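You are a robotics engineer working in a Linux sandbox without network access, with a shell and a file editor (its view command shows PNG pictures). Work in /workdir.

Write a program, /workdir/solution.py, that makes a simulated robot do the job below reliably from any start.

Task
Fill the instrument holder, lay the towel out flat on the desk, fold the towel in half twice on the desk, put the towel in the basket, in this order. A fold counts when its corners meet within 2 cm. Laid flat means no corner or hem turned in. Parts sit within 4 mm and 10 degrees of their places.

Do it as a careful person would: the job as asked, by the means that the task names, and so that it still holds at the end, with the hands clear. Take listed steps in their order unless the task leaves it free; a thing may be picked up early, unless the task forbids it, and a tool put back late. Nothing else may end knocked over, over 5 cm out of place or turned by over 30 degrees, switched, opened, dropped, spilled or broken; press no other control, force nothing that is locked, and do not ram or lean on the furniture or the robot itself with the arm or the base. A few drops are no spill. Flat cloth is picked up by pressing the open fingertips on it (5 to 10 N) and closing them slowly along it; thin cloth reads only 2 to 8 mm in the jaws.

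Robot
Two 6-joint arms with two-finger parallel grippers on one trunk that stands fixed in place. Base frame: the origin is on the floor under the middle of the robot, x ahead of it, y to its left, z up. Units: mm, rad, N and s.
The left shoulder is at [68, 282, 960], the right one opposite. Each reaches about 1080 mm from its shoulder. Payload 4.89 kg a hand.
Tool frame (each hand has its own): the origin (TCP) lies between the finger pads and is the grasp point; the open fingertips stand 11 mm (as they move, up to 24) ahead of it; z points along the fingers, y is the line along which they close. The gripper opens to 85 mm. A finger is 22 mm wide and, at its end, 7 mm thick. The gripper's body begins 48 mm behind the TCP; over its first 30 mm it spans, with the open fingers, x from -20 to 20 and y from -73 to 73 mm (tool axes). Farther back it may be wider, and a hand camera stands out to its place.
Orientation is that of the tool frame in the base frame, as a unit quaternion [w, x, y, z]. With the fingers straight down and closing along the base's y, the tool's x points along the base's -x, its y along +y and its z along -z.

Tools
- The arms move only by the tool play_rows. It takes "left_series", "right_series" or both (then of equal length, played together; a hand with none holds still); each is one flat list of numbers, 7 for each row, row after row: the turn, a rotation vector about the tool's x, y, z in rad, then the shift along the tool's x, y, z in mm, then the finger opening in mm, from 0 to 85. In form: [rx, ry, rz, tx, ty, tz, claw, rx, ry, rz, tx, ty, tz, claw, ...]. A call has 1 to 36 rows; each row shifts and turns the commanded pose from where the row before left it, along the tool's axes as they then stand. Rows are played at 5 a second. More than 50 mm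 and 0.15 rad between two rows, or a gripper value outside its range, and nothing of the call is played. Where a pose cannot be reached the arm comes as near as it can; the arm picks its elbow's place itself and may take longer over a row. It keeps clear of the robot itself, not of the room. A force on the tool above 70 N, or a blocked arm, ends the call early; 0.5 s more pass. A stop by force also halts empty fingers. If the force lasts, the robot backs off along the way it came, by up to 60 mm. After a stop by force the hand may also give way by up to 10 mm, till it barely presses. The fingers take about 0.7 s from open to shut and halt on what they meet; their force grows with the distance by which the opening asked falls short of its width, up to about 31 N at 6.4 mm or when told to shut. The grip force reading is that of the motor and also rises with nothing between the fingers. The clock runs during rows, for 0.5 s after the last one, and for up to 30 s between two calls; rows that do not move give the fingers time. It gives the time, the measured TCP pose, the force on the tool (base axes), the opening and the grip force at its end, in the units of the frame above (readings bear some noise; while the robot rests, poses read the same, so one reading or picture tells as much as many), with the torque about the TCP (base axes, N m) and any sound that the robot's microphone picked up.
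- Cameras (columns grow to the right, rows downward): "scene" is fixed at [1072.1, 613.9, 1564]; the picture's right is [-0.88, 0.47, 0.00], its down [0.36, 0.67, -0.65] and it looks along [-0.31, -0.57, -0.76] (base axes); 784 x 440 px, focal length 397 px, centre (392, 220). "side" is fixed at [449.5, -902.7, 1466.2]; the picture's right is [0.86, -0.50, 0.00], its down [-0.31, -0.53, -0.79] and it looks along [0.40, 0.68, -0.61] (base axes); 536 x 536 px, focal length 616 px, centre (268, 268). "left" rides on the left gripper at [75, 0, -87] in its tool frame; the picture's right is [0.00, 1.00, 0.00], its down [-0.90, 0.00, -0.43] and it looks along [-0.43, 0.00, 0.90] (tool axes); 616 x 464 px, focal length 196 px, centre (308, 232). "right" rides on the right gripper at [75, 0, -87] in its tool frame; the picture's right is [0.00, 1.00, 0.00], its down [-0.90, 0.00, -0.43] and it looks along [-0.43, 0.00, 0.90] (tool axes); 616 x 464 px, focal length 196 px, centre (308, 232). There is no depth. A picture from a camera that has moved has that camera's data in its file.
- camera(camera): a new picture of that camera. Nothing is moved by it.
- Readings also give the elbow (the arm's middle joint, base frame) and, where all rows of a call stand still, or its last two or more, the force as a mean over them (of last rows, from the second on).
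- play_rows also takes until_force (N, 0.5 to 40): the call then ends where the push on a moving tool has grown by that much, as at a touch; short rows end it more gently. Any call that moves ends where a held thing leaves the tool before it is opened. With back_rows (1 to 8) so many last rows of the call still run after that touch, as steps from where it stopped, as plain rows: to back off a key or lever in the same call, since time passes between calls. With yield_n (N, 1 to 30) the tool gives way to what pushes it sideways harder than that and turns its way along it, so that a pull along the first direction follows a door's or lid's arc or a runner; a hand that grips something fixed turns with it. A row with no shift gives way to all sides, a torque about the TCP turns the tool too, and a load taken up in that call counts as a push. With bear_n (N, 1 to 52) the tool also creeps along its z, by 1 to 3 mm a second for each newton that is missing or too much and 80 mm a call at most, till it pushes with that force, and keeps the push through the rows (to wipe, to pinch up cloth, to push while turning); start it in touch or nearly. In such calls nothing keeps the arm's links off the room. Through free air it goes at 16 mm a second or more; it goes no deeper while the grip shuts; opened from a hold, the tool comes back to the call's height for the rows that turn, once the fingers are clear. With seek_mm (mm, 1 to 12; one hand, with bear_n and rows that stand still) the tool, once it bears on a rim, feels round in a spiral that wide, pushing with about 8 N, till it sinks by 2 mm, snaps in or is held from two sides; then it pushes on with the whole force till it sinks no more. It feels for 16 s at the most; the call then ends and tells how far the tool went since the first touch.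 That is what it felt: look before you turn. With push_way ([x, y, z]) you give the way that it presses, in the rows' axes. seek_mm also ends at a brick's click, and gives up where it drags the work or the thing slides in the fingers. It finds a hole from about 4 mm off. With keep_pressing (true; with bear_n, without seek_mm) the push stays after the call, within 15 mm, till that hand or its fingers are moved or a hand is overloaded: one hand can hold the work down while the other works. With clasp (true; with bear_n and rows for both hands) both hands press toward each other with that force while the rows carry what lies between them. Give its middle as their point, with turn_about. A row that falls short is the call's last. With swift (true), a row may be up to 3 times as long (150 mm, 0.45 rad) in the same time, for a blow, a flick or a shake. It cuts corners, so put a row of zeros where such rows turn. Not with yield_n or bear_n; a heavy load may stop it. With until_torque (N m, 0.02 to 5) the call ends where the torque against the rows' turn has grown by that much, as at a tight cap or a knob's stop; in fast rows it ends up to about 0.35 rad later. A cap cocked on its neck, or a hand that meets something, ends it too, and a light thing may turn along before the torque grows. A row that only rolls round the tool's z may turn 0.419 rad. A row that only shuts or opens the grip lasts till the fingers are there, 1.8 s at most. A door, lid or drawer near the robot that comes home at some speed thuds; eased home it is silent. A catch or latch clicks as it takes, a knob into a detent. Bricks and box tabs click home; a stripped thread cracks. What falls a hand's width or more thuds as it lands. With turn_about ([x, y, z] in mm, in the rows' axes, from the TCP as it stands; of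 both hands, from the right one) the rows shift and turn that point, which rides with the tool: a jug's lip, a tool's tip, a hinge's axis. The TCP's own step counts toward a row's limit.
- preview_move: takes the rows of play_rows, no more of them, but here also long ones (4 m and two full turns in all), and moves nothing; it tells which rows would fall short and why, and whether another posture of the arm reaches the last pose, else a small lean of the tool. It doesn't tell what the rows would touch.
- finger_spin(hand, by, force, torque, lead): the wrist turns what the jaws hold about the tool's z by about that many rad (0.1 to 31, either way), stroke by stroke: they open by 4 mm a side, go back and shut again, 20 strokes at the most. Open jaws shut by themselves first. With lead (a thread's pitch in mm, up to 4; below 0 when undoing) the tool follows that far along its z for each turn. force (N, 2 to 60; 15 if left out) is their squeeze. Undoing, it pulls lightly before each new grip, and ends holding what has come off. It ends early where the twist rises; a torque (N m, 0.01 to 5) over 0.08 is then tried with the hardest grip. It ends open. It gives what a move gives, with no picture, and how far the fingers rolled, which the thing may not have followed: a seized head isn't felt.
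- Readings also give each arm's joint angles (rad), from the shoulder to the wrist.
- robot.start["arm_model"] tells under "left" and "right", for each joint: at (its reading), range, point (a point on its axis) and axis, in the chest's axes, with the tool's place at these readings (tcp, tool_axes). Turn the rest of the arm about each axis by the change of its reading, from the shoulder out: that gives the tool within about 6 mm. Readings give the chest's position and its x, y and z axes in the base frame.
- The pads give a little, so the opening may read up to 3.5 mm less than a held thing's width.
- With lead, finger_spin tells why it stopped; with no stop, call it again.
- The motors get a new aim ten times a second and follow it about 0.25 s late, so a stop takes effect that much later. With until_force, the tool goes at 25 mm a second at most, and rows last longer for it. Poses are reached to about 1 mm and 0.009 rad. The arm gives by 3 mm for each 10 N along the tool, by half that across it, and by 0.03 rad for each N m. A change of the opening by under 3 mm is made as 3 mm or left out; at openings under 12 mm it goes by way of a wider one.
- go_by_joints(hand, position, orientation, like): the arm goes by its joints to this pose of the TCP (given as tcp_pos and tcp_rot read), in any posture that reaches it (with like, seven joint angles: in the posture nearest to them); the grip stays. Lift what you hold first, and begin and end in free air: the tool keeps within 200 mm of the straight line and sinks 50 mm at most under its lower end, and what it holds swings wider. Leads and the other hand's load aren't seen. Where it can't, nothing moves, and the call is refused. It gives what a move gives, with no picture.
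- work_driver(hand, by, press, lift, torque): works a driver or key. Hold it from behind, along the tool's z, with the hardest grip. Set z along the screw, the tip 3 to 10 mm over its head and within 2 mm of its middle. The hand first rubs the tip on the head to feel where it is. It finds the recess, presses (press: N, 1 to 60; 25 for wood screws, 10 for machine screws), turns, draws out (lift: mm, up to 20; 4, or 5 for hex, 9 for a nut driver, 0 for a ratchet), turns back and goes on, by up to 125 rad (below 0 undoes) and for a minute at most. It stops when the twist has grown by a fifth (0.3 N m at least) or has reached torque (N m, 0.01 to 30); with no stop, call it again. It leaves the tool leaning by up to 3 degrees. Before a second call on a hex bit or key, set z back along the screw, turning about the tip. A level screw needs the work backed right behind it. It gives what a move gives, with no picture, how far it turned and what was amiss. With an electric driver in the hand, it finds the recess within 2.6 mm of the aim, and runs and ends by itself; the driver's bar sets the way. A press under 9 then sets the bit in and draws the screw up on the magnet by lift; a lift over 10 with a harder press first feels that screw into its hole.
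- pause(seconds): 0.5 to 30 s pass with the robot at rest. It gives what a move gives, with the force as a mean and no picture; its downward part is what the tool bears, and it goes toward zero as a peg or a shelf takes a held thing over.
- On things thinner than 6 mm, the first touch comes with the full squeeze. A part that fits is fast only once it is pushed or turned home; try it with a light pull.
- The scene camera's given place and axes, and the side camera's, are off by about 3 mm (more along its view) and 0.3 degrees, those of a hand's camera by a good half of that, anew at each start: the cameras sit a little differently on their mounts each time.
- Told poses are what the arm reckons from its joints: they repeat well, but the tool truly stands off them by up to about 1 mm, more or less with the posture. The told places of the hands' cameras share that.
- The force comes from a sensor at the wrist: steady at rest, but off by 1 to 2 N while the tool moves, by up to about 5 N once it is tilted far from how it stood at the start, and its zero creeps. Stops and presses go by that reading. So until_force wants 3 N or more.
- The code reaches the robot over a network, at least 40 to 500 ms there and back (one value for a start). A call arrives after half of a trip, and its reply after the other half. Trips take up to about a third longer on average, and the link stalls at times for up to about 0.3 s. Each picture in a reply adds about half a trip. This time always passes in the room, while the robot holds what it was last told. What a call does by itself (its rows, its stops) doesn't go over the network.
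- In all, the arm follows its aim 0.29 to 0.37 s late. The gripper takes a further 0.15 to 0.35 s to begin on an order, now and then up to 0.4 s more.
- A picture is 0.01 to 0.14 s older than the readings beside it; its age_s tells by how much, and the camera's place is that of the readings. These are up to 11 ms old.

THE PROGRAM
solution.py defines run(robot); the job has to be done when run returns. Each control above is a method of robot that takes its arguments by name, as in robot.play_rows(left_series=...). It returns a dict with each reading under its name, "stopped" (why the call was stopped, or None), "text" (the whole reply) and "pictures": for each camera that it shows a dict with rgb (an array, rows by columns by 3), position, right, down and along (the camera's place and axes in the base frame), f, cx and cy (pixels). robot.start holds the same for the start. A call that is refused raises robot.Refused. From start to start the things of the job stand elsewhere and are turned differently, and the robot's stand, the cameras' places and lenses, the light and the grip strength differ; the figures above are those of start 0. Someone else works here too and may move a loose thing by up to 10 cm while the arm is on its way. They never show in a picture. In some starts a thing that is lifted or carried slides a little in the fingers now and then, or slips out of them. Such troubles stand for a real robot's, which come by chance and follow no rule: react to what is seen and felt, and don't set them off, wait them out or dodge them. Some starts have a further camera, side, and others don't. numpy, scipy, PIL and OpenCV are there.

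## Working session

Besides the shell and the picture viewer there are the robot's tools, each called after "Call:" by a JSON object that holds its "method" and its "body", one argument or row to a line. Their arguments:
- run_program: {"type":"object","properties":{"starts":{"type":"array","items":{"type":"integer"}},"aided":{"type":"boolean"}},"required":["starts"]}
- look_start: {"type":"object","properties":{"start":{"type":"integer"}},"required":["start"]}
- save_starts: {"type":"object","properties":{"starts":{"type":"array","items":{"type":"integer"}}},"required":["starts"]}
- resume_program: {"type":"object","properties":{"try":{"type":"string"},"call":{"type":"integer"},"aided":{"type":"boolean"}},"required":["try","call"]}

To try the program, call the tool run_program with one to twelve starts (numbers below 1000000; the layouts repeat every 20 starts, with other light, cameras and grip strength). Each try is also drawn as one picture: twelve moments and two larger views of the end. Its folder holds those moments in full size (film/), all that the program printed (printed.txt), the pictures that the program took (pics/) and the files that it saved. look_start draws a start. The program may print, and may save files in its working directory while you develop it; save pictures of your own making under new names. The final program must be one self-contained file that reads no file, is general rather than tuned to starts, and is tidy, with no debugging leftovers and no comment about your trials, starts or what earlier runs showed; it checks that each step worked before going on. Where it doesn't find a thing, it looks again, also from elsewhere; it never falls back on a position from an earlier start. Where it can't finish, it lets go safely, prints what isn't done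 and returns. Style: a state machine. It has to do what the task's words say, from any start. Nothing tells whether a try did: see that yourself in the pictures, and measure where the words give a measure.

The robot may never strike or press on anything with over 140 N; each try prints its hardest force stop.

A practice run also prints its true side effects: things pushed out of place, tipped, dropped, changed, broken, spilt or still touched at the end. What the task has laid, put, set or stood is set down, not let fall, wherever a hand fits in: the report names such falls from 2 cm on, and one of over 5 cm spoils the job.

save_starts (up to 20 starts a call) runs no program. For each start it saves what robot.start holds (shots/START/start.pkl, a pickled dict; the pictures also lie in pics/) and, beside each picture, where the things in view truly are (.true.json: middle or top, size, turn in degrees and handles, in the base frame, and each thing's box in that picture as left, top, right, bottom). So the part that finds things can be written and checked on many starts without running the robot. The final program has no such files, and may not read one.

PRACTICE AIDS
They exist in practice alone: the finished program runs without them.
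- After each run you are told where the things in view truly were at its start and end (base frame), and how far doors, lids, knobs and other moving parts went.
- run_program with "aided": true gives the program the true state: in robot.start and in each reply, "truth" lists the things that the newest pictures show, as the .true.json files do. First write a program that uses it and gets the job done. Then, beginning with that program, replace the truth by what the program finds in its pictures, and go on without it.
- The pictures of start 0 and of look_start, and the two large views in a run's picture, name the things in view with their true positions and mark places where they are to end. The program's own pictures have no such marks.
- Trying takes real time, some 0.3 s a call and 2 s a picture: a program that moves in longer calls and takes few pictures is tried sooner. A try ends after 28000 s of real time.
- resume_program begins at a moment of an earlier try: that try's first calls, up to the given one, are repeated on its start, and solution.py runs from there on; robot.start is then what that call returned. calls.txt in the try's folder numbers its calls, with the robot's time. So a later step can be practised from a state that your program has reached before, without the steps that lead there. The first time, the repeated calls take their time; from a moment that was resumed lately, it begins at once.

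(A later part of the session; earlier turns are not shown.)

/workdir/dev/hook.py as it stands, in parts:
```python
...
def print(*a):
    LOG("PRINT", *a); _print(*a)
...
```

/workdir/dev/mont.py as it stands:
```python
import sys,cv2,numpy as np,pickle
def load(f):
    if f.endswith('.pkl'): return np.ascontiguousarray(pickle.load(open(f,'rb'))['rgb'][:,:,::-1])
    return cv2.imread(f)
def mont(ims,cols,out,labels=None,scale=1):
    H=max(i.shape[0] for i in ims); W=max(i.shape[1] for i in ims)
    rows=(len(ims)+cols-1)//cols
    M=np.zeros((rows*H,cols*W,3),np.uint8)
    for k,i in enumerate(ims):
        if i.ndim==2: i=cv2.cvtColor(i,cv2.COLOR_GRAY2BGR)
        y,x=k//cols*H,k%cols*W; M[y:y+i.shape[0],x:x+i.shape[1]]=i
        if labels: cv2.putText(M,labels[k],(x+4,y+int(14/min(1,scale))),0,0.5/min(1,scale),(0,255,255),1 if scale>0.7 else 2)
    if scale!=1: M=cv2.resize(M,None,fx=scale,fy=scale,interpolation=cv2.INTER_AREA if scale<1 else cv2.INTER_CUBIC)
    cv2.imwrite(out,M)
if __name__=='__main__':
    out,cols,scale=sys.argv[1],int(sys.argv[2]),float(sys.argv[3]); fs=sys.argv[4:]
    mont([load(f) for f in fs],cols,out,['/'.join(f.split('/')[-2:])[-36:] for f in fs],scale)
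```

```bash
cd /workdir; cat src/65_towel_states.py src/90_main.py dev/hook.py
```

```text
class TowelWork(TowelHands):
    """The states that spread the towel, fold it and put it in the basket."""

    def __init__(self, rig, desk):
        super().__init__(rig, desk)
        self.holding = "right"  # the hand from which the towel is hung up next

    def size(self):
        """Length along x and width along y at which the towel is taken next."""
        return {1: (Cloth.length, Cloth.width), 2: (Cloth.width, Cloth.length / 2),
                4: (Cloth.length / 2, Cloth.width / 2)}[self.layers]

    def find_basket(self, attempt):
        """State: find the basket, and with it the free strip of the desk."""
        rig, desk, views = self.rig, self.desk, []
        for y in (-480, -330):
            rig.travel({"right": pose((830, y, desk.z + 270 + 30 * attempt), pointing(0.3 * attempt))}, 0)
            views.append(rig.look("right"))
        desk.find_basket(views)
        self.bounds = (footprint(desk.basket, box_outline(*Basket.size))[:, 1].max(),
                       footprint(desk.holder, box_outline(*Holder.size))[:, 1].min())
        self.lane = min(np.mean(self.bounds), -90)
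        return "take corner"

    def take_corner(self, attempt):
        """State: the right hand pinches the likeliest corner, or else the middle of the towel."""
        self.layers, self.holding = 1, "right"
        cloth = self.overview()
        corners = sorted(cloth.corners(), key=lambda one: -one.merit - dist(one.place, cloth.middle) / 70)
        self.pinch("right", corners + [Corner(cloth.middle, [towards(2.0), towards(3.0)], 0)])
        return "take tail"

    def take_tail(self, _):
        """State: one hand hangs the towel up and trails it; the other pinches the end, a true corner."""
        rig, holding, free = self.rig, self.holding, OTHER[self.holding]
        side, x = SIDE[holding], self.desk.edge + 110
        yaw = -side * np.pi / 2 + self.flip[holding]
        start = rig.tool(holding)
        rig.travel({free: self.aside(free, 520)}, self.desk.z + 150)
        rig.go(holding, shifted(start, at(0.3 * ((x + 60, self.lane) - start[:2, 3]), 150)))
        rig.travel({holding: self.tip(holding, (x + 50, self.lane + 60 * side), 330, yaw)}, 0, still=0)
        rig.go(holding, self.tip(holding, (x, self.lane + 60 * side), 560, yaw),
               self.tip(holding, (x, -130 * side), 560, yaw), step=30, still=4)
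        rig.go(holding, self.tip(holding, (x, 240 * side), 160, yaw),
               self.tip(holding, (x, 280 * side), 210, yaw), step=25)
        rig.claw[free] = OPEN
        rig.travel({free: self.tip(free, (x, -20 * side), 200)}, 0)
        corners = self.outline(free).corners()
        self.pinch(free, sorted(corners, key=lambda corner: side * corner.place[1])[:2])
        return "take neighbour"

    def stretch(self, y, height, inward, most):
        """Hang the towel beyond the desk's edge and part the hands until it is taut; returns the gap."""
        rig, x = self.rig, self.desk.edge - 105

        def stance(height, gap):
            return {hand: self.tip(hand, (x, y + side * gap / 2), height, self.flip[hand] - side * inward)
                    for hand, side in SIDE.items()}

        def apart():
            return np.linalg.norm(apply(rig.tool("left"), 24 * UP) - apply(rig.tool("right"), 24 * UP))

        hung = stance(height, min(apart(), most - 50) - 30)
        up = {hand: at_height(blend(rig.tool(hand), hung[hand], 0.1), self.desk.z + 220) for hand in SIDE}
        rig.move(up, step=30)
        rig.travel(hung, self.desk.z + height, still=4)
        taut = rig.move(stance(height, most), step=3, until_force=4)
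        LOG("spread", apart(), bool(taut), rig.force("left"), rig.force("right"), rig.width("left"), rig.width("right"))  #DBG
        gap = apart()
        rig.move(stance(70, gap), still=3)
        return gap

    def take_neighbour(self, _):
        """State: drawn onto the desk by a diagonal, the towel shows its other corners; take one."""
        rig, edge = self.rig, self.desk.edge
        left = np.array([edge + 165, self.bounds[0] + 480])
        gap = self.stretch(left[1] - 230, 400, 1.7, 540)
        yaws = {hand: self.flip[hand] - side * 1.7 for hand, side in SIDE.items()}
        right = left + gap * towards(-1.12)
        rig.move({"left": self.tip("left", (edge - 20, left[1]), 60, yaws["left"]),
                  "right": self.tip("right", (edge - 20, left[1]) + gap * towards(-1.4), 60, yaws["right"])},
                 {"left": self.tip("left", left, 85, yaws["left"]),
                  "right": self.tip("right", right, 70, yaws["right"])}, step=25)
        rig.go("right", self.tip("right", right + (-10, 25), 16, yaws["right"]), step=20)
        self.release(["right"], 40, (0, 0, 70))
        rig.claw["right"] = OPEN
        rig.travel({"right": self.tip("right", (edge + 70, left[1] - 260), 190)}, 0)
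        for _ in range(2):
            corners = self.outline("right").corners()
            LOG("neighbour", [(c.place.round().tolist(), round(c.merit, 2), round(dist(c.place, left))) for c in corners])  #DBG
            corners = [corner for corner in corners if corner.merit > 0.3 and corner.place[0] > edge + 3
                       and 200 < dist(corner.place, left) < 310]
            if corners:
                self.pinch("right", corners)
                return "lay flat"
            rig.go("left", shifted(rig.tool("left"), (15, 0, 45)), step=15, still=1)
        if self.holding == "left":
            raise Setback("the towel's next corner does not show")
        self.holding = "left"
        return "take tail"

    def lay_flat(self, _):
        """State: hang the towel by a short side and draw it over the desk's edge, which combs it out."""
        rig, edge = self.rig, self.desk.edge
        gap = self.stretch(self.lane, 490, 2.36, 300)

        def stance(x, height):
            return {hand: self.tip(hand, (x, self.lane + side * gap / 2), height, self.flip[hand] - side * 2.36)
                    for hand, side in SIDE.items()}

        end = min(self.farthest(self.lane + gap / 2, 0.5), edge + Cloth.length - 22)
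        rig.move(stance(edge, 50), stance(end - 180, 50), stance(end - 120, 45), stance(end - 60, 32),
                 stance(end, 14), step=25, still=2)
        self.release(SIDE, 35, (-10, 0, 60))
        return "check flat"

    def check_flat(self, _):
        """State: slide the towel wholly onto the desk and see that it lies as a full rectangle."""
        for _ in range(3):
            cloth = self.overview()
            corners, missing, stray = cloth.quad()
            sides = dist(corners, np.roll(corners, -1, 0))
            LOG("flat?", corners.round().tolist(), sides, missing, stray, cloth.area / Cloth.length / Cloth.width)  #DBG
            if corners[:, 0].min() > self.desk.edge - 3 or cloth.area < 0.7 * Cloth.length * Cloth.width:
                break
            far = corners[1:3].mean(0)
            shift = min(self.desk.edge + Cloth.length + 8 - far[0], 120)
            x = min(self.farthest(far[1] + 115, 0.5) - shift, far[0] - 40)
            self.slide([np.array([x, far[1] + 115 * side]) for side in (1, -1)], np.array([max(shift, 8), 0]), 0.0)
        if abs(sides - 2 * self.size()).max() > 16 or missing.max() > 12 or stray > 14:
            raise Setback("the towel does not lie flat")
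        return "fold"

    def square_up(self):
        """Turn and slide the towel until its near hem overhangs the edge evenly; returns its corners."""
        edge, (length, width) = self.desk.edge, self.size()
        for attempt in range(6):
            corners = self.overview().quad()[0]
            middle, sides = corners.mean(0), np.roll(corners, -1, 0) - corners
            LOG("square", corners.round().tolist())  #DBG
            along = max(sides[0] - sides[2], sides[1] - sides[3], key=np.linalg.norm)
            angle = (0.6 - heading(along)) % np.pi - 0.6
            if abs(angle) > 0.5:
                shift = self.turning_place(dist(corners, middle).max()) - middle
            else:
                hem = corners[[3, 0]]
                if abs(hem[:, 0] - edge + self.overhang).max() < 4 + attempt and abs(middle[1] - self.lane) < 30:
                    return corners
                angle = wrap(np.pi / 2 - heading(hem[0] - hem[1]))
                middle = hem.mean(0) + 90 * unit(along)
                shift = (edge - self.overhang, self.lane) - middle - turn(UP * angle)[:2, :2] @ (hem.mean(0) - middle)
            way = towards(np.pi / 2 - angle / 2) if abs(angle) > 0.5 else across(unit(along))
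            radius = max([r for r in range(60, 130, 5) if outside(middle + r * way, corners) < -22], default=60)
            self.slide([middle + radius * way, middle - radius * way], shift, angle)
        raise Setback("the towel does not slide into place")

    def turning_place(self, radius):
        """The spot nearest the lane's near end where a towel of this radius can turn freely."""
        grid = Grid.around((self.desk.edge + radius - 15, self.lane), 60, 5)
        room = np.min([outside(grid.xy, hull_of(thing)) for thing in self.desk.things()]
                      + [grid.xy[..., 0] - self.desk.edge + 25], 0)
        score = np.minimum(room, radius + 10) - 0.1 * dist(grid.xy, grid.xy.mean((0, 1)))
        return grid.xy.reshape(-1, 2)[score.argmax()]

    def fold(self, _):
        """State: clamp the near corners and lay them on the far ones."""
        rig, edge, (length, width) = self.rig, self.desk.edge, self.size()
        corners = self.square_up()
        near, inset = {"left": corners[3], "right": corners[0]}, 22
        self.clamp({hand: near[hand][1] - inset * side for hand, side in SIDE.items()})
        bite = {hand: edge - near[hand][0] for hand in SIDE}  # how far each corner lands beyond the fingers
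        gap, y = rig.where("left")[1] - rig.where("right")[1], corners[[0, 3], 1].mean()

        def stance(xy, height, lean=0.0, skew=0.0):
            return {hand: self.tip(hand, xy + side * gap / 2 * across(towards(skew)), height,
                                   skew - side * np.pi / 2, lean) for hand, side in SIDE.items()}

        def landing():
            """The middle between the fingertips, and their skew, that bring the corners together."""
            far = {hand: self.outline(hand).tip((1, side)) for hand, side in SIDE.items()}
            LOG("far", far)  #DBG
            if abs(dist(far["left"], far["right"]) - width) > 35:
                raise Setback("the far corners are not in view")
            left, right = (far[hand] - (bite[hand], 0) for hand in SIDE)
            return (left + right) / 2, heading(left - right) - np.pi / 2

        # Drawing back first brings the far hem within the reach of upright fingers.
        far_x = min(self.farthest(y + gap / 2, 0.03) + 10, edge + length - 30)
        back, radius = 1.2 * (edge + length - self.overhang - far_x), length / 2 - self.overhang
        rig.move(stance((edge - 10, y), 25, 0.7), stance((edge - 0.55 * back, y), max(0.83 * back, 30), 0.5),
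                 stance((far_x - length / 2 - 0.3 * radius, y), 0.88 * radius, 0.2),
                 stance((far_x - length / 2 + 0.1 * radius, y), 0.93 * radius), step=25, still=2)
        goal, skew = landing()
        rig.move(*(stance(goal - short * radius * towards(skew), 6 * self.layers + high * radius, 0, skew)
                   for short, high in ((0.62, 0.75), (0.38, 0.52), (0.2, 0.28))), step=20, still=2)
        goal, skew = landing()
        rig.move(stance(goal, 8 + 6 * self.layers, 0, skew), step=12, still=2)
        LOG("release at", goal, skew, bite, rig.where("left"), rig.where("right"))  #DBG
        self.release(SIDE, 10 + 6 * self.layers, (10, 0, 70))
        self.layers *= 2
        return "check fold"

    def check_fold(self, _):
        """State: corners that miss each other make the folded towel larger than half."""
        corners, missing, stray = self.overview().quad()
        sides = dist(corners, np.roll(corners, -1, 0))
        LOG("folded?", self.layers, corners.round().tolist(), sides, missing, stray, "GAP", GAPS())  #DBG
        return "fold" if self.layers == 2 else "put in basket"

    def put_in_basket(self, _):
        """State: clamp all four hems and lay the towel into the basket, its far end first."""
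        rig, desk, (length, _) = self.rig, self.desk, self.size()
        corners = self.square_up()
        y = corners[[0, 3], 1].mean()
        LOG("before basket GAP", GAPS())  #DBG
        self.clamp({"right": y})
        free = length - self.overhang

        def over(x, height, lean=0.0):
            yaw = heading(desk.basket[:, 0])
            return self.tip("right", apply(desk.basket, (x, 0, 0)), Basket.floor + height, yaw + np.pi / 2, lean, yaw)

        rig.go("right", *(self.tip("right", (desk.edge + x, y), height, lean=lean)
                          for x, height, lean in ((5, 35, 0.7), (70, 130, 0.4), (150, free + 70, 0))), step=25)
        rig.go("right", over(0, free + 70), step=25, still=3)
        desk.find_basket([rig.look("right")])
        end = 15 - length / 2 + self.overhang
        rig.go("right", over(end + free - 25, free + 70), step=25, still=3)
        rig.go("right", over(end + free - 25, free + 10), over(end + 0.45 * free, 0.65 * free, 0.2),
               over(end + 0.15 * free, 0.3 * free, 0.4), over(end, 16, 0.45), step=15, still=2)
        rig.look("right"); LOG("held GAP", GAPS())  #DBG
        self.release(["right"], 34, (-22, 0, 70))
        return "check basket"

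    def check_basket(self, _):
        """State: see that the towel lies inside the basket, still folded."""
        rig, desk = self.rig, self.desk
        rig.claw["right"] = OPEN
        rig.travel({"right": self.tip("right", desk.basket[:2, 3] + (0, 60), 220)}, 0)
        view = rig.look("right")
        desk.find_basket([view])
        corners, missing, stray = Cloth(view, desk.z + 17).quad()
        LOG("basket?", corners.round().tolist(), dist(corners, np.roll(corners, -1, 0)), missing, stray, "GAP", GAPS())  #DBG
        return "done"
# -------------------------------------------------------------------- the state machine

class Job:
    """Runs the states in turn; after a setback it lets go and returns to a state that looks."""

    def __init__(self, robot):
        self.robot, self.rig = robot, Rig(robot)
        robot.rig = self.rig  #DBG
        self.desk = desk = Desk(self.rig)
        self.holder = holder = HolderWork(self.rig, desk)
        self.towel = towel = TowelWork(self.rig, desk)
        # name: (action, state after a setback, visits allowed)
        self.states = {
            "survey": (desk.survey, "survey", 4),
            "pick part": (holder.pick, "check holder", 24),
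            "place part": (holder.place, "check holder", 16),
            "check holder": (holder.check, "check holder", 10),
            "find basket": (towel.find_basket, "find basket", 4),
            "take corner": (towel.take_corner, "take corner", 10),
            "take tail": (towel.take_tail, "take corner", 16),
            "take neighbour": (towel.take_neighbour, "take corner", 16),
            "lay flat": (towel.lay_flat, "take corner", 10),
            "check flat": (towel.check_flat, "take corner", 10),
            "fold": (towel.fold, "take corner", 10),
            "check fold": (towel.check_fold, "take corner", 10),
            "put in basket": (towel.put_in_basket, "take corner", 4),
            "check basket": (towel.check_basket, "take corner", 4),
        }

    def let_go(self):
        """Set down what the hands hold, open them and lift them clear."""
        rig = self.rig
        for hand in SIDE:
            if rig.claw[hand] < rig.width(hand) - 2:
                rig.go(hand, at_height(rig.tool(hand), self.desk.z + 30), step=5, until_force=5)
            rig.jaws([hand], min(OPEN, rig.width(hand) + 14), still=2)
            rig.go(hand, at_height(rig.tool(hand), max(rig.where(hand)[2], self.desk.z + 160)))

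    def run(self, state="survey"):
        visits = dict.fromkeys(self.states, 0)
        while state != "done":
            action, retreat, allowed = self.states[state]
            if self.rig.reading['clock'] > LIMIT: break  #DBG
            if visits[state] >= allowed:
                print("Not done: gave up at the step '%s'." % state)
                break
            LOG("STATE", state, visits[state], self.rig.reading["clock"])  #DBG
            visits[state] += 1
            try:
                state = action(visits[state] - 1)
            except (Setback, self.robot.Refused) as trouble:
                print("%s: %s" % (state, trouble))
                self.let_go()
                state = retreat


def run(robot):
    Job(robot).run()

# ======================= dev hook (not in the final file)
import os, pickle, builtins, time, traceback
np.set_printoptions(precision=1, suppress=True, linewidth=200)
START = int(os.getcwd().split("start")[-1].split("_")[0].split("/")[0]) if "start" in os.getcwd() else -1
def LOG(*a):
    with open("log.txt", "a") as f: builtins.print(*[round(float(x), 2) if isinstance(x, (float, np.floating)) else x for x in a], file=f)
_print = builtins.print
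def print(*a):
    LOG("PRINT", *a); _print(*a)
class Spy:
    def __init__(s, robot):
        s.r, s.Refused, s.n, s.calls, s.truth = robot, robot.Refused, 0, 0, {}
        s.start = dict(robot.start)
        if "arm_model" not in s.start: s.start["arm_model"] = ARM_MODEL
        s.last = s.start; s.note(s.start); s.rig = None; s.t0 = time.time()
    def note(s, r):
        names = {}
        for t in r.get("truth") or []: names.setdefault(t["name"], []).append(t)
        s.truth.update(names); s.fresh = names
    def __getattr__(s, name):
        def call(**kw):
            r = getattr(s.r, name)(**kw); s.calls += 1
            if "left_tcp_pos" in r: s.last = r
            hands = [h for h in SIDE if h + "_series" in kw] or list(SIDE)
            opts = {k: v for k, v in kw.items() if "series" not in k}
            LOG("  #%d %s t=%.1f rt=%d" % (s.calls, name[:5], r.get("clock", -1), time.time() - s.t0), len(kw.get(hands[0] + "_series", [])) // 7, opts or "",
                *["%s %s F%s w%s" % (h[0].upper(), r[h + "_tcp_pos"], r.get(h + "_mean force", r[h + "_force"]), r[h + "_grip_width"]) for h in hands if h + "_tcp_pos" in r], r["stopped"] or "")
            with open("texts.txt", "a") as f: f.write("#%d %s\n" % (s.calls, r["text"]))
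            return r
        return call
    def camera(s, camera):
        r = s.r.camera(camera=camera); s.n += 1; s.calls += 1; s.note(r)
        p = dict(r["pictures"][camera]); p["truth"] = r.get("truth"); p["cam"] = camera
        p["state"] = {k: v for k, v in s.last.items() if k not in ("pictures", "text", "truth", "arm_model")}
        if s.rig and camera in SIDE:
            tool = s.rig.tool(camera)
            p["position"] = apply(tool, s.rig.eye.setdefault(camera, apply(inverse(tool), p["position"]))); p["mount"] = s.rig.mount[camera]
        pickle.dump(p, open("s%03d_%s.pkl" % (s.n, camera), "wb"))
        LOG("  #%d snap s%03d_%s" % (s.calls, s.n, camera), *[(t["own_corners"], t["lies_open"], t["top_z"]) for t in r.get("truth") or [] if t["name"] == "towel" and SHOW_TOWEL])
        return r
SHOW_TOWEL = True
SPY = []
def ERR(kind, place):
    ts = SPY[0].fresh.get(kind.name) if SPY else None
    if not ts: return None
    c = apply(place, [0, 0, ts[0]["size"][2] / 2]); t = min(ts, key=lambda t: dist(t["centre"], c))
    return np.r_[c - t["centre"], 0 if len(kind.turns) > 2 else (np.degrees(heading(place[:, 0])) - t["yaw"] + 90) % 180 - 90, t["tilt"]]
def GAPS():
    t = SPY[0].fresh.get("towel")
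    if not t: return None
    C = np.array(t[0]["own_corners"]); d = sorted((round(float(np.linalg.norm(a - b))), round(float(dist(a, b)))) for a, b in itertools.combinations(C, 2))
    return [x for x in d if x[0] < 100], C.astype(int).tolist()
LIMIT, TOWEL_ONLY = 1e9, ()
def run(robot):
    SPY.append(Spy(robot)); job = Job(SPY[0]); state = "survey"
    try:
        if START % 20 in TOWEL_ONLY:
            t = SPY[0].truth["instrument holder"][0]; d = job.desk
            d.edge, d.holder, state = 593.0, upright(t["centre"], 740, np.radians(t["yaw"])), "find basket"
            find = job.towel.find_basket
            def f(n):
                s = find(n); job.towel.lane = -135; return s
            job.states[state] = (f,) + job.states[state][1:]
        job.run(state)
    except Exception: print(traceback.format_exc()[-700:])
```

```bash
cd /workdir; cat dev/pics.py dev/lib.py; ls runs/018_start3; for s in 3 8; do echo == $s; grep -v "^  #" runs/018_start$s/log.txt | cut -c1-260 | awk '/find basket/{f=1} f'; done
```

```text
"""pics.py 'regex of log line following the snap' cols scale mode dirs..."""
exec(open('/workdir/dev/lib.py').read())
import re
pat,cols,step,mode=sys.argv[1],int(sys.argv[2]),float(sys.argv[3]),sys.argv[4]; ims=[];lab=[]
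for d in sys.argv[5:]:
    last=None
    for l in open(d+'/log.txt'):
        m=re.search(r'snap (\S+)',l)
        if m: last=m.group(1)
        elif last and re.search(pat,l):
            v=V(f'{d}/{last}.pkl'); C=np.array(tr(v,'towel')[0]['own_corners']) if tr(v,'towel') else np.zeros((0,3))
            if mode=='raw': im=cv2.resize(v.bgr,None,fx=1/step,fy=1/step,interpolation=cv2.INTER_AREA); px=v.project(C)/step
            else:
                b=[float(x) for x in mode.split(',')]; g=Grid(b[:2],b[2:],step); im=np.ascontiguousarray(sample(v.bgr,v.project(at(g.xy,745)))[::-1,::-1])
                px=np.array(im.shape[1::-1])-1-g.cells(v.on_plane(v.project(C),745))
            im=np.uint8(255*(im/255)**0.75)
            for i,p in enumerate(px): cv2.circle(im,tuple(int(x) for x in p),2,(255,255,0),-1); cv2.putText(im,str(i),(int(p[0])+3,int(p[1])-3),0,0.4,(255,255,0),1)
            ims.append(im); lab.append(d.split('start')[-1]+' '+last[:4]); last=None
mont(ims,cols,'/workdir/v/a.png',lab)
import sys,glob,pickle,time,json,os
sys.path.insert(0,'/workdir/dev')
from mont import mont,load
LOG=print; ERR=lambda *a:None
for _f in sorted(glob.glob('/workdir/src/*.py')): exec(compile(open(_f).read(),_f,'exec'))
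np.set_printoptions(precision=2,suppress=True,linewidth=170)
def P(f): return pickle.load(open(f,'rb'))
def V(f,mount=None):
    p=P(f); h=p['cam']
    if mount is None: mount=p.get('mount',np.eye(4))
    if h in SIDE:
        s=p['state']; w,x,y,z=s[h+'_tcp_rot']
        if 'mount' not in p: p['position']=np.array(s[h+'_tcp_pos'])+Rotation.from_quat([x,y,z,w]).apply([75,0,-87.1])
        v=View(p,mount,pose(s[h+'_tcp_pos'],Rotation.from_quat([x,y,z,w]).as_matrix()),s[h+'_grip_width'])
    else: v=View(p)
    v.p=p; v.truth=p.get('truth') or []; v.bgr=np.ascontiguousarray(p['rgb'][:,:,::-1]); v.file=f; return v
def tpose(t): return upright(t['centre'],t['foot_top_z'][0],np.radians(t['yaw']))
def tr(v,n): return [t for t in v.truth if t['name']==n]
def draw(v,model,T,k=3,half=70,col=(255,0,255),c=None):
    pts,_=model.edges(apply(inverse(T),v.position)); uv=v.project(apply(T,pts))
    c=np.clip(uv.mean(0) if c is None else c,half,np.array(v.bgr.shape[1::-1])-half).astype(int)
    im=cv2.resize(v.bgr[c[1]-half:c[1]+half,c[0]-half:c[0]+half],None,fx=k,fy=k,interpolation=cv2.INTER_CUBIC)
    for q in (uv-c+half+.5)*k-.5: cv2.circle(im,tuple(int(x) for x in q.round()),0 if k<3 else 1,col,-1)
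    return im
calls.txt
film
film.png
log.txt
pics
printed.txt
s001_left.pkl
s002_left.pkl
s003_left.pkl
s004_left.pkl
s005_left.pkl
s006_left.pkl
s007_left.pkl
s008_left.pkl
s009_left.pkl
s010_left.pkl
s011_left.pkl
s012_left.pkl
s013_left.pkl
s014_left.pkl
s015_left.pkl
s016_left.pkl
s017_left.pkl
s018_left.pkl
s019_left.pkl
s020_left.pkl
s021_left.pkl
s022_left.pkl
s023_left.pkl
s024_left.pkl
s025_left.pkl
s026_left.pkl
s027_left.pkl
s028_left.pkl
s029_left.pkl
s030_left.pkl
s031_right.pkl
s032_right.pkl
s033_right.pkl
s034_left.pkl
s035_right.pkl
solution.py
texts.txt
== 3
STATE find basket 0 220.5
basket [ 792.3 -474.4  740.3] 0.0 0.9
STATE take corner 0 225.8
corner right [921.8 -75.7] 0.47 -110.02 3.14
pinched right 6.4 [916.  -91.4 764.3]
STATE take tail 0 240.6
corner left [615.6  80.9] 1.0 -30.82 0.0
pinched left 3.9 [631.   72.  767.1]
STATE take neighbour 0 274.2
spread 541.9 False [ 0.5 -1.7 -0.2] [0.2 1.6 0. ] 3.7 2.3
neighbour [([781.0, -281.0], np.float64(1.0), 392), ([703.0, -114.0], np.float64(0.99), 231), ([1010.0, -299.0], np.float64(0.23), 482), ([970.0, -341.0], np.float64(0.0), 499)]
corner right [ 703.5 -113.9] 0.99 27.11 0.0
pinched right 4.8 [ 719.  -105.6  766.9]
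STATE lay flat 0 316.6
spread 242.18 True [-0.2 -3.   0. ] [0.  2.2 0.1] 3.7 4.8
== 8
STATE find basket 0 287.6
basket [ 792.  -473.1  740.2] -0.11 0.84
STATE take corner 0 292.8
corner right [ 721.6 -299.9] 0.28 79.67 0.0
pinched right 4.0 [ 724.4 -282.7  764.1]
STATE take tail 0 307.7
corner left [703.6 115.2] 1.0 -107.58 0.0
pinched left 4.0 [699.4  99.1 766.8]
```

```bash
cd /workdir; for s in 26 30 6; do echo == $s; grep -v "^  #" runs/018_start$s/log.txt | cut -c1-220; done
```

```text
== 26
STATE find basket 0 0.0
basket [ 791.2 -419.   740. ] 1.4 0.77
STATE take corner 0 5.2
corner right [877.  -36.6] 0.44 -108.14 3.14
pinched right 10.3 [872.1 -51.  764.1]
STATE take tail 0 19.9
corner left [717.7  81. ] 0.8 -67.86 0.0
pinched left 9.5 [723.5  65.2 764.4]
STATE take neighbour 0 55.5
spread 523.26 True [ 0.2 -3.1 -0.4] [ 0.7  3.1 -0.1] 8.7 2.3
neighbour [([783.0, -211.0], np.float64(1.0), 382), ([992.0, -186.0], np.float64(0.66), 426), ([945.0, -258.0], np.float64(0.0), 467)]
neighbour [([779.0, -204.0], np.float64(1.0), 374), ([988.0, -180.0], np.float64(0.68), 419), ([943.0, -247.0], np.float64(0.0), 456)]
STATE take tail 1 92.9
corner right [706.3 -97.7] 0.0 101.06 0.0
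pinched right 4.9 [703.  -81.4 764. ]
STATE take neighbour 1 127.7
spread 513.93 True [ 0.1 -1.8 -0.6] [ 0.7  1.8 -0.4] 7.6 2.7
neighbour [([769.0, -221.0], np.float64(1.0), 391), ([991.0, -194.0], np.float64(0.67), 432), ([745.0, 232.0], np.float64(0.11), 64), ([945.0, -254.0], np.float64(0.01), 463)]
neighbour [([765.0, -210.0], np.float64(1.0), 380), ([987.0, -184.0], np.float64(0.72), 421), ([940.0, -244.0], np.float64(0.0), 452)]
PRINT take neighbour: the towel's next corner does not show
STATE take corner 1 173.8
corner right [ 963.1 -161.6] 0.73 174.75 3.14
pinched right 4.9 [ 946.7 -160.6  766.9]
STATE take tail 2 187.9
corner left [761.   69.2] 0.36 -95.5 0.0
pinched left 3.0 [760.1  52.8 790. ]
STATE take neighbour 2 220.5
spread 538.96 True [ 1.  -3.2 -0.4] [-0.2  3.3 -0.3] 3.0 4.6
neighbour [([644.0, -29.0], np.float64(1.0), 229), ([817.0, -216.0], np.float64(0.94), 390), ([988.0, -279.0], np.float64(0.9), 504), ([1043.0, -222.0], np.float64(0.86), 485)]
corner right [644.3 -29.2] 1.0 15.74 0.0
pinched right 4.6 [660.7 -24.5 766.4]
STATE lay flat 0 265.9
spread 234.73 True [ 0.6 -1.5 -0.5] [ 0.2  1.9 -0.6] 3.0 4.6
STATE check flat 0 289.8
flat? [[610.0, -314.0], [1067.0, -249.0], [1022.0, -3.0], [572.0, -20.0]] [461.8 250.7 450.8 297.2] [1.5 8.7 1.9 5.6] 33.12 0.93
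flat? [[616.0, -316.0], [1071.0, -244.0], [1030.0, -3.0], [575.0, -20.0]] [460.4 244.1 454.9 298.7] [2.  5.  2.4 5.5] 37.36 0.93
flat? [[623.0, -317.0], [1076.0, -240.0], [1036.0, -2.0], [581.0, -19.0]] [459.8 241.3 455.6 300. ] [2.3 3.1 3.  3.9] 38.9 0.93
PRINT check flat: the towel does not lie flat
== 30
STATE find basket 0 0.0
basket [ 787.3 -419.3  740. ] -0.0 1.0
STATE take corner 0 5.9
corner right [ 748.8 -268.8] 0.27 84.57 0.0
pinched right 4.4 [ 750.  -251.9  763.4]
STATE take tail 0 20.9
corner left [698.1 109.8] 0.96 -57.05 0.0
pinched left 0.0 [708.3  95.9 787.5]
PRINT take tail: the left hand pinched no cloth
STATE take corner 1 67.3
corner right [692.1 114.8] 0.96 -52.97 3.14
pinched right 0.0 [702.8 101.  786.4]
PRINT take corner: the right hand pinched no cloth
STATE take corner 2 86.4
corner right [692.  114.7] 0.95 -52.51 3.14
pinched right 0.0 [702.4 101.  787. ]
PRINT take corner: the right hand pinched no cloth
STATE take corner 3 105.5
corner right [692.3 114.7] 0.94 -52.81 3.14
pinched right 0.0 [702.6 100.7 781.7]
PRINT take corner: the right hand pinched no cloth
STATE take corner 4 124.2
corner right [691.5 114.8] 1.0 -53.9 3.14
pinched right 0.0 [701.7 101.3 780.8]
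PRINT take corner: the right hand pinched no cloth
STATE take corner 5 142.7
corner right [691.4 115.4] 0.98 -53.69 3.14
pinched right 0.0 [702.  101.6 770.8]
PRINT take corner: the right hand pinched no cloth
STATE take corner 6 160.7
corner right [686.6 108.1] 1.0 -52.15 3.14
pinched right 4.8 [697.8  95.1 763.4]
STATE take tail 1 175.1
corner left [707.7 152.1] 0.81 -92.59 0.0
pinched left 3.6 [707.4 134.3 766.6]
STATE take neighbour 0 213.4
spread 538.98 False [ 0.  -0.6 -0.8] [ 0.2 -0.1 -0.1] 3.6 3.6
neighbour [([659.0, -67.0], np.float64(1.0), 253), ([764.0, -269.0], np.float64(1.0), 434)]
corner right [659.1 -67.3] 1.0 21.44 0.0
pinched right 4.4 [675.3 -59.9 765.7]
STATE lay flat 0 256.6
spread 258.52 True [-0.8 -3.  -0.9] [-0.4  3.   0.6] 3.2 4.0
STATE check flat 0 280.6
flat? [[615.0, -310.0], [995.0, -268.0], [996.0, 8.0], [565.0, -68.0]] [382.8 276.2 437.3 247.3] [0.7 0.6 5.  9.1] 35.15 0.89
flat? [[666.0, -310.0], [1048.0, -269.0], [1051.0, 8.0], [602.0, -65.0]] [383.9 277.1 455.6 253.9] [1.  0.5 7.4 1.4] 24.3 0.9
PRINT check flat: the towel does not lie flat
STATE take corner 7 312.7
corner right [600.8 -64.1] 0.97 -33.72 0.0
pinched right 4.4 [615.1 -73.6 765.9]
== 6
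STATE find basket 0 0.0
basket [ 788.5 -416.5  740. ] 0.15 0.89
STATE take corner 0 5.9
corner right [897.3 -73.7] 0.51 165.92 3.14
pinched right 6.1 [881.7 -68.4 763.9]
STATE take tail 0 23.1
corner left [661.9  40.3] 0.0 -90.57 0.0
pinched left 10.8 [661.9  23.5 770.4]
STATE take neighbour 0 56.5
spread 455.97 True [ 0.  -3.2 -0.3] [0.1 3.7 0. ] 10.4 5.1
neighbour [([785.0, -236.0], np.float64(0.98), 406), ([985.0, -193.0], np.float64(0.26), 427), ([979.0, -255.0], np.float64(0.13), 478)]
neighbour [([776.0, -219.0], np.float64(1.0), 388), ([977.0, -177.0], np.float64(0.25), 409), ([968.0, -236.0], np.float64(0.23), 456), ([755.0, 176.0], np.float64(0.08), 7)]
STATE take tail 1 94.2
corner right [727.5 -70. ] 0.15 93.78 0.0
pinched right 3.6 [726.7 -52.4 764.1]
STATE take neighbour 1 125.4
spread 476.3 True [-0.5 -3.5  0.1] [-0.2  3.2 -0.5] 10.4 3.6
neighbour [([743.0, -241.0], np.float64(1.0), 410), ([1033.0, -198.0], np.float64(0.47), 459)]
neighbour [([735.0, -221.0], np.float64(1.0), 391), ([1028.0, -187.0], np.float64(0.34), 447), ([752.0, 243.0], np.float64(0.0), 75)]
PRINT take neighbour: the towel's next corner does not show
STATE take corner 1 174.0
corner right [1010.3 -168.5] 0.69 154.24 0.0
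pinched right 4.4 [ 989.7 -162.8  766.3]
STATE take tail 2 188.1
corner left [744.8 123.1] 0.74 -68.34 0.0
pinched left 4.0 [751.3 107.2 767.1]
STATE take neighbour 2 222.4
spread 537.5 False [-0.5 -1.6  0.1] [-0.5  1.1 -0.4] 4.0 4.0
neighbour [([767.0, -231.0], np.float64(1.0), 400), ([666.0, -31.0], np.float64(0.96), 220)]
corner right [666.1 -31.5] 0.96 15.44 0.0
pinched right 4.4 [683.3 -26.8 766.4]
STATE lay flat 0 264.4
spread 239.72 True [ 0.  -2.7 -0.2] [-0.5  3.2 -0.2] 4.0 4.4
STATE check flat 0 289.8
flat? [[596.0, -185.0], [1014.0, -267.0], [1035.0, -34.0], [623.0, -42.0]] [426.7 234.4 412.3 145.4] [ 2.4  4.5 12.2  1.4] 19.29 0.56
PRINT check flat: the towel does not lie flat
STATE take corner 2 299.7
corner right [ 595.9 -183.5] 1.0 30.76 0.0
pinched right 4.0 [ 611.2 -175.1  766.1]
STATE take tail 3 313.3
corner left [739.9 172.6] 0.79 -87.53 0.0
pinched left 2.9 [741.9 155.8 765. ]
```

```bash
cd /workdir/dev; python3 pics.py '^neighbour|^corner|^flat' 6 2.2 520,-400,1100,300 ../runs/018_start{3,26,6} ; python3 -c "
import cv2; print(cv2.imread('/workdir/v/a.png').shape)"
```

```text
(1320, 1914, 3)
```

View /workdir/v/a.png

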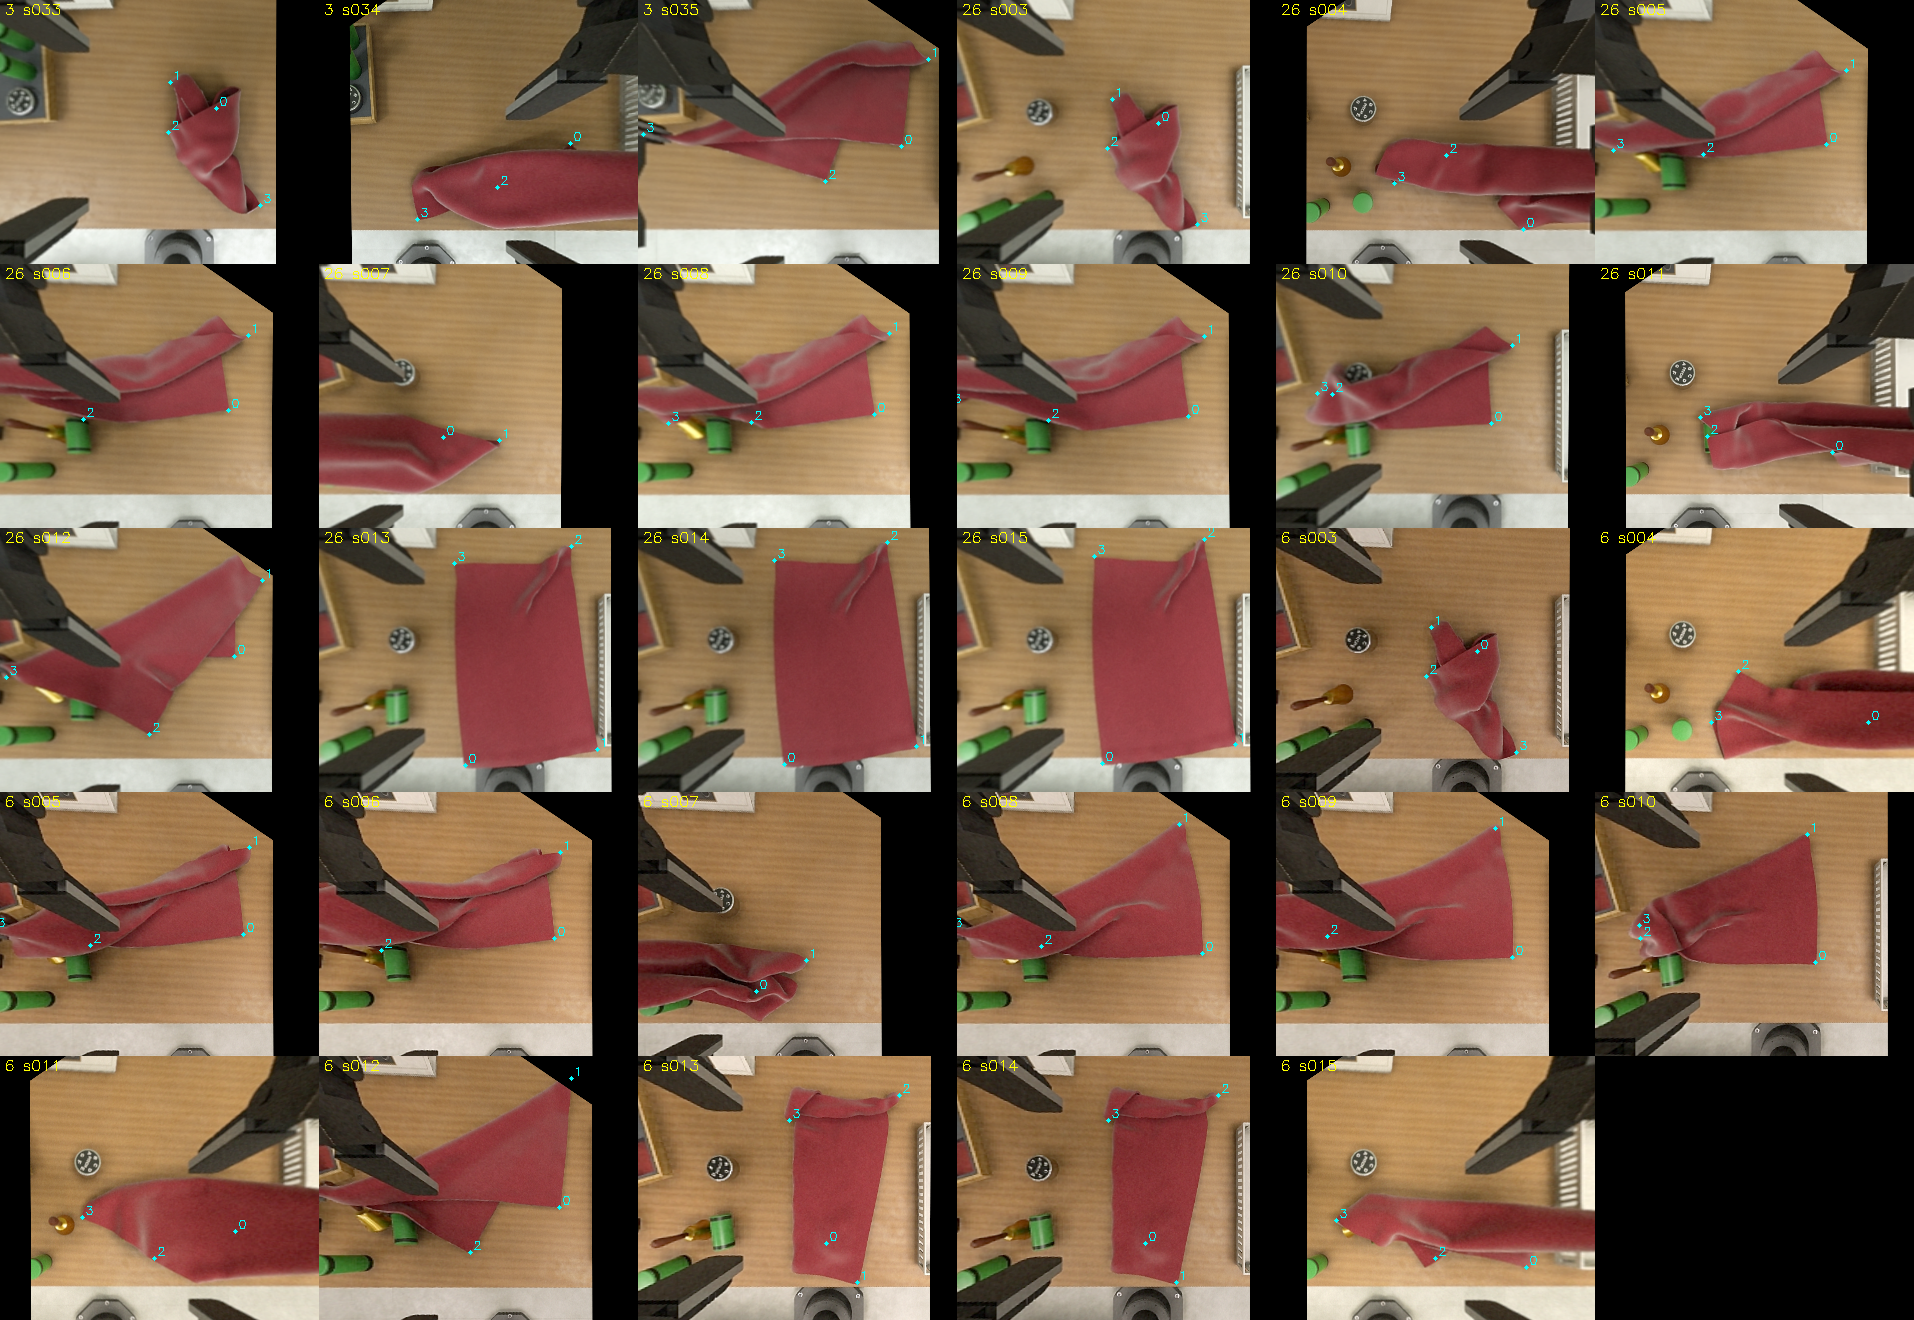

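```bash
cd /workdir; ls runs/018_start3/film runs/018_start6/film; awk '/STATE lay flat/{f=1} f' runs/018_start3/log.txt | cut -c1-200; cd dev; python3 pics.py '^neighbour|^flat' 3 1.3 520,-400,1100,300 ../runs/018_start30
```

```text
runs/018_start3/film:
00_0s.png
01_22s.png
02_49s.png
03_70s.png
04_95s.png
05_119s.png
06_145s.png
07_170s.png
08_209s.png
09_249s.png
10_296s.png
11_341s.png

runs/018_start6/film:
00_0s.png
01_16s.png
02_43s.png
03_63s.png
04_83s.png
05_111s.png
06_132s.png
07_168s.png
08_207s.png
09_247s.png
10_309s.png
11_356s.png
STATE lay flat 0 316.6
  #139 play_ t=318.8 rt=647 7  L [729.7, 100.7, 960.2] F[0.5, -0.7, -0.9] w3.7 R [695.4, -114.9, 957.5] F[0.3, 0.0, -0.5] w4.8 
  #140 play_ t=324.7 rt=667 26  L [488.4, 5.9, 1255.0] F[0.3, -1.2, -0.63] w3.7 R [486.8, -199.0, 1254.3] F[0.45, 0.42, -0.14] w4.8 
  #141 play_ t=327.2 rt=676 17 {'until_force': 4} L [487.1, 23.7, 1253.6] F[-0.2, -3.0, 0.0] w3.7 R [486.8, -218.6, 1254.0] F[0.0, 2.2, 0.1] w4.8 stopped in row 9 (left hand): the force on the tool ch
spread 242.18 True [-0.2 -3.   0. ] [0.  2.2 0.1] 3.7 4.8
  #142 play_ t=330.5 rt=689 13  L [489.1, 24.0, 835.9] F[-0.13, -4.57, -0.58] w3.7 R [487.7, -219.5, 835.4] F[0.82, 3.37, -0.17] w4.8 
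  #143 play_ t=336.7 rt=713 26  L [999.4, 32.9, 777.4] F[0.8, -5.1, 1.42] w3.7 R [1004.2, -219.5, 776.9] F[-0.04, 3.94, 2.42] w4.8 
  #144 play_ t=339.8 rt=720 4  L [999.0, 32.5, 777.7] F[0.73, -1.44, 0.21] w34.7 R [1004.7, -219.4, 777.4] F[-0.18, 0.02, 1.46] w34.7 
  #145 play_ t=341.4 rt=723 4  L [990.2, 33.8, 837.3] F[1.3, -1.1, 0.0] w34.7 R [994.9, -221.3, 836.4] F[0.1, -0.3, 0.9] w34.7 
```

View /workdir/v/a.png

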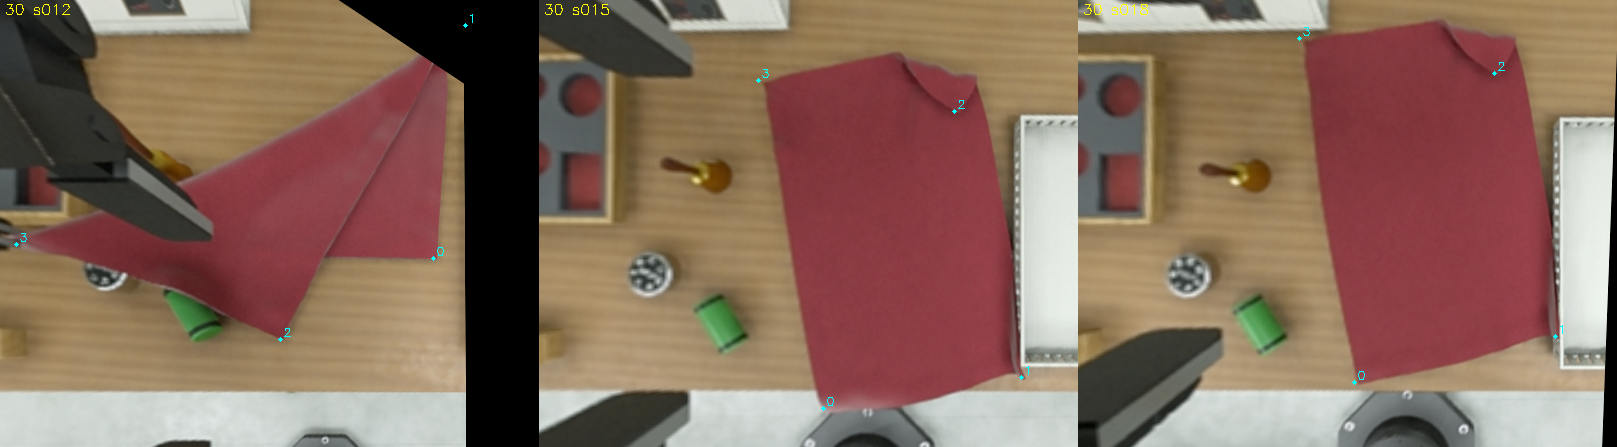

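```bash
cd /workdir; grep -n -B4 -A7 "left the tool" runs/018_start10/log.txt | cut -c1-260 | head -30; grep -h "left the tool" -A3 runs/018_start10/texts.txt | cut -c1-500 | head; grep -n -B14 -A3 "does not go into" runs/018_start8/log.txt | cut -c1-200
```

```text
152-  #114 play_ t=320.1 rt=974 12 {'until_force': 4} L [753.2, 142.0, 759.8] F[-0.1, -0.6, 0.4] w54.0 stopped in row 11 (left hand): the force on the tool changed by as much as was asked; the commanded pose now lies on the row's line, as far along as the tool
153-  #115 play_ t=323.2 rt=982 7 {'bear_n': 6} L [753.3, 141.9, 760.5] F[-0.78, -1.94, 5.76] w51.2 
154-pinched left 51.2 [753.3 141.9 760.5]
155-STATE take neighbour 1 323.2
156:  #116 play_ t=325.2 rt=987 7  L [726.2, 144.9, 956.8] F[0.4, -0.8, -0.6] w39.9 R [683.2, -277.8, 960.3] F[0.6, -0.2, -0.3] w4.0 stopped in row 7 (left hand): the held thing left the tool; the commanded pose is now the measured one
157:PRINT take neighbour: a move ended early: stopped in row 7 (left hand): the held thing left the tool; the commanded pose is now the measured one
158-  #117 play_ t=333.1 rt=1005 36 {'until_force': 5} L [727.8, 144.5, 790.3] F[0.6, -0.3, 0.8] w0.0 stopped in row 36 (left hand): the force on the tool changed by as much as was asked; the commanded pose now lies on the row's line, as far along as the tool 
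159-  #118 play_ t=334.8 rt=1009 3  L [727.7, 144.6, 790.8] F[0.25, -0.04, 1.89] w14.1 
160-  #119 play_ t=336.1 rt=1012 3  L [726.9, 144.7, 898.7] F[1.2, 0.0, -0.7] w14.1 
161-  #120 play_ t=344.0 rt=1039 36 {'until_force': 5} R [685.2, -277.4, 783.5] F[-0.6, -0.3, 0.0] w4.0 
162-  #121 play_ t=345.3 rt=1046 3 {'until_force': 5} R [682.9, -277.2, 771.9] F[-0.7, -0.4, 4.0] w4.0 
163-  #122 play_ t=347.7 rt=1056 3  R [683.0, -277.3, 773.1] F[-0.45, -1.02, 2.0] w17.6 
164-  #123 play_ t=349.0 rt=1061 3  R [683.0, -277.3, 897.4] F[-0.2, -0.4, -0.7] w18.1 
stopped in row 7 (left hand): the held thing left the tool; the commanded pose is now the measured one
#117 clock: 333.1
left_tcp_pos: [727.8, 144.5, 790.3]
left_tcp_rot: [0.002, 0.84, 0.542, 0.001]
140-  #77 play_ t=130.3 rt=207 3 {'until_force': 5} L [994.2, 161.5, 798.4] F[-1.4, -0.5, -0.1] w72.0 
141-  #78 play_ t=132.6 rt=211 11 {'until_force': 4} L [994.4, 162.7, 789.6] F[-0.1, 0.3, 1.3] w72.0 stopped in row 8 (left hand): the force on the tool changed by as much as was asked; the commanded 
142-insert cowbell (3.4, 0) 9.29 [-0.1  0.3  1.3]
143-  #79 play_ t=134.1 rt=213 4  L [991.2, 161.1, 805.9] F[0.1, 0.0, -1.5] w72.0 
144-  #80 snap s023_left ([[897.0, -139.0, 743.0], [902.0, -29.0, 748.0], [796.0, -63.0, 743.0], [720.0, -301.0, 748.0]], 0.24, 802.0)
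145-in hand cowbell [3.8 0.3 0.4] 0.34 foot [-0.7 -0.   3.7] err [0.4 0.9 8.8 0.3 0. ] [0.7 1.  5.  0.3 0. ]
146-holder [921.5 192.2 740.2] 110.96 1.0
147-  #81 play_ t=135.4 rt=216 2 {'until_force': 5} L [991.3, 161.3, 803.1] F[0.2, 0.2, 0.0] w72.0 stopped in row 2 (left hand): the force on the tool changed by as much as was asked; the commanded po
148-  #82 play_ t=136.7 rt=218 13 {'until_force': 4} L [991.3, 161.4, 803.0] F[0.3, 0.3, 0.4] w72.0 stopped in row 4 (left hand): the force on the tool changed by as much as was asked; the commanded p
149-insert cowbell (-3.4, 0) 22.69 [0.3 0.3 0.4]
150-  #83 play_ t=137.8 rt=219 2  L [993.4, 161.9, 805.6] F[-0.3, -0.3, -1.1] w72.0 
151-  #84 snap s024_left ([[897.0, -139.0, 743.0], [902.0, -29.0, 748.0], [796.0, -63.0, 743.0], [720.0, -301.0, 748.0]], 0.24, 802.0)
152-in hand cowbell [1.4 0.1 0.3] 0.6 foot [-0.2 -0.   1.4] err [ 0.6  1.7  9.5 -0.1  2. ] [ 0.8  1.8  8.1 -0.1  2. ]
153-holder [921.8 192.3 740.2] 111.11 1.0
154:PRINT place part: the cowbell does not go into its pocket
155-  #85 play_ t=139.7 rt=223 8 {'until_force': 5} L [993.7, 161.8, 789.8] F[-0.1, -0.1, -0.5] w72.0 stopped in row 6 (left hand): the force on the tool changed by as much as was asked; the commanded
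156-  #86 play_ t=141.4 rt=225 3  L [993.6, 161.7, 789.9] F[-0.05, -0.02, 0.35] w85.2 
157-  #87 play_ t=142.7 rt=227 3  L [993.8, 162.2, 900.2] F[0.1, 0.1, -0.3] w85.2 
```

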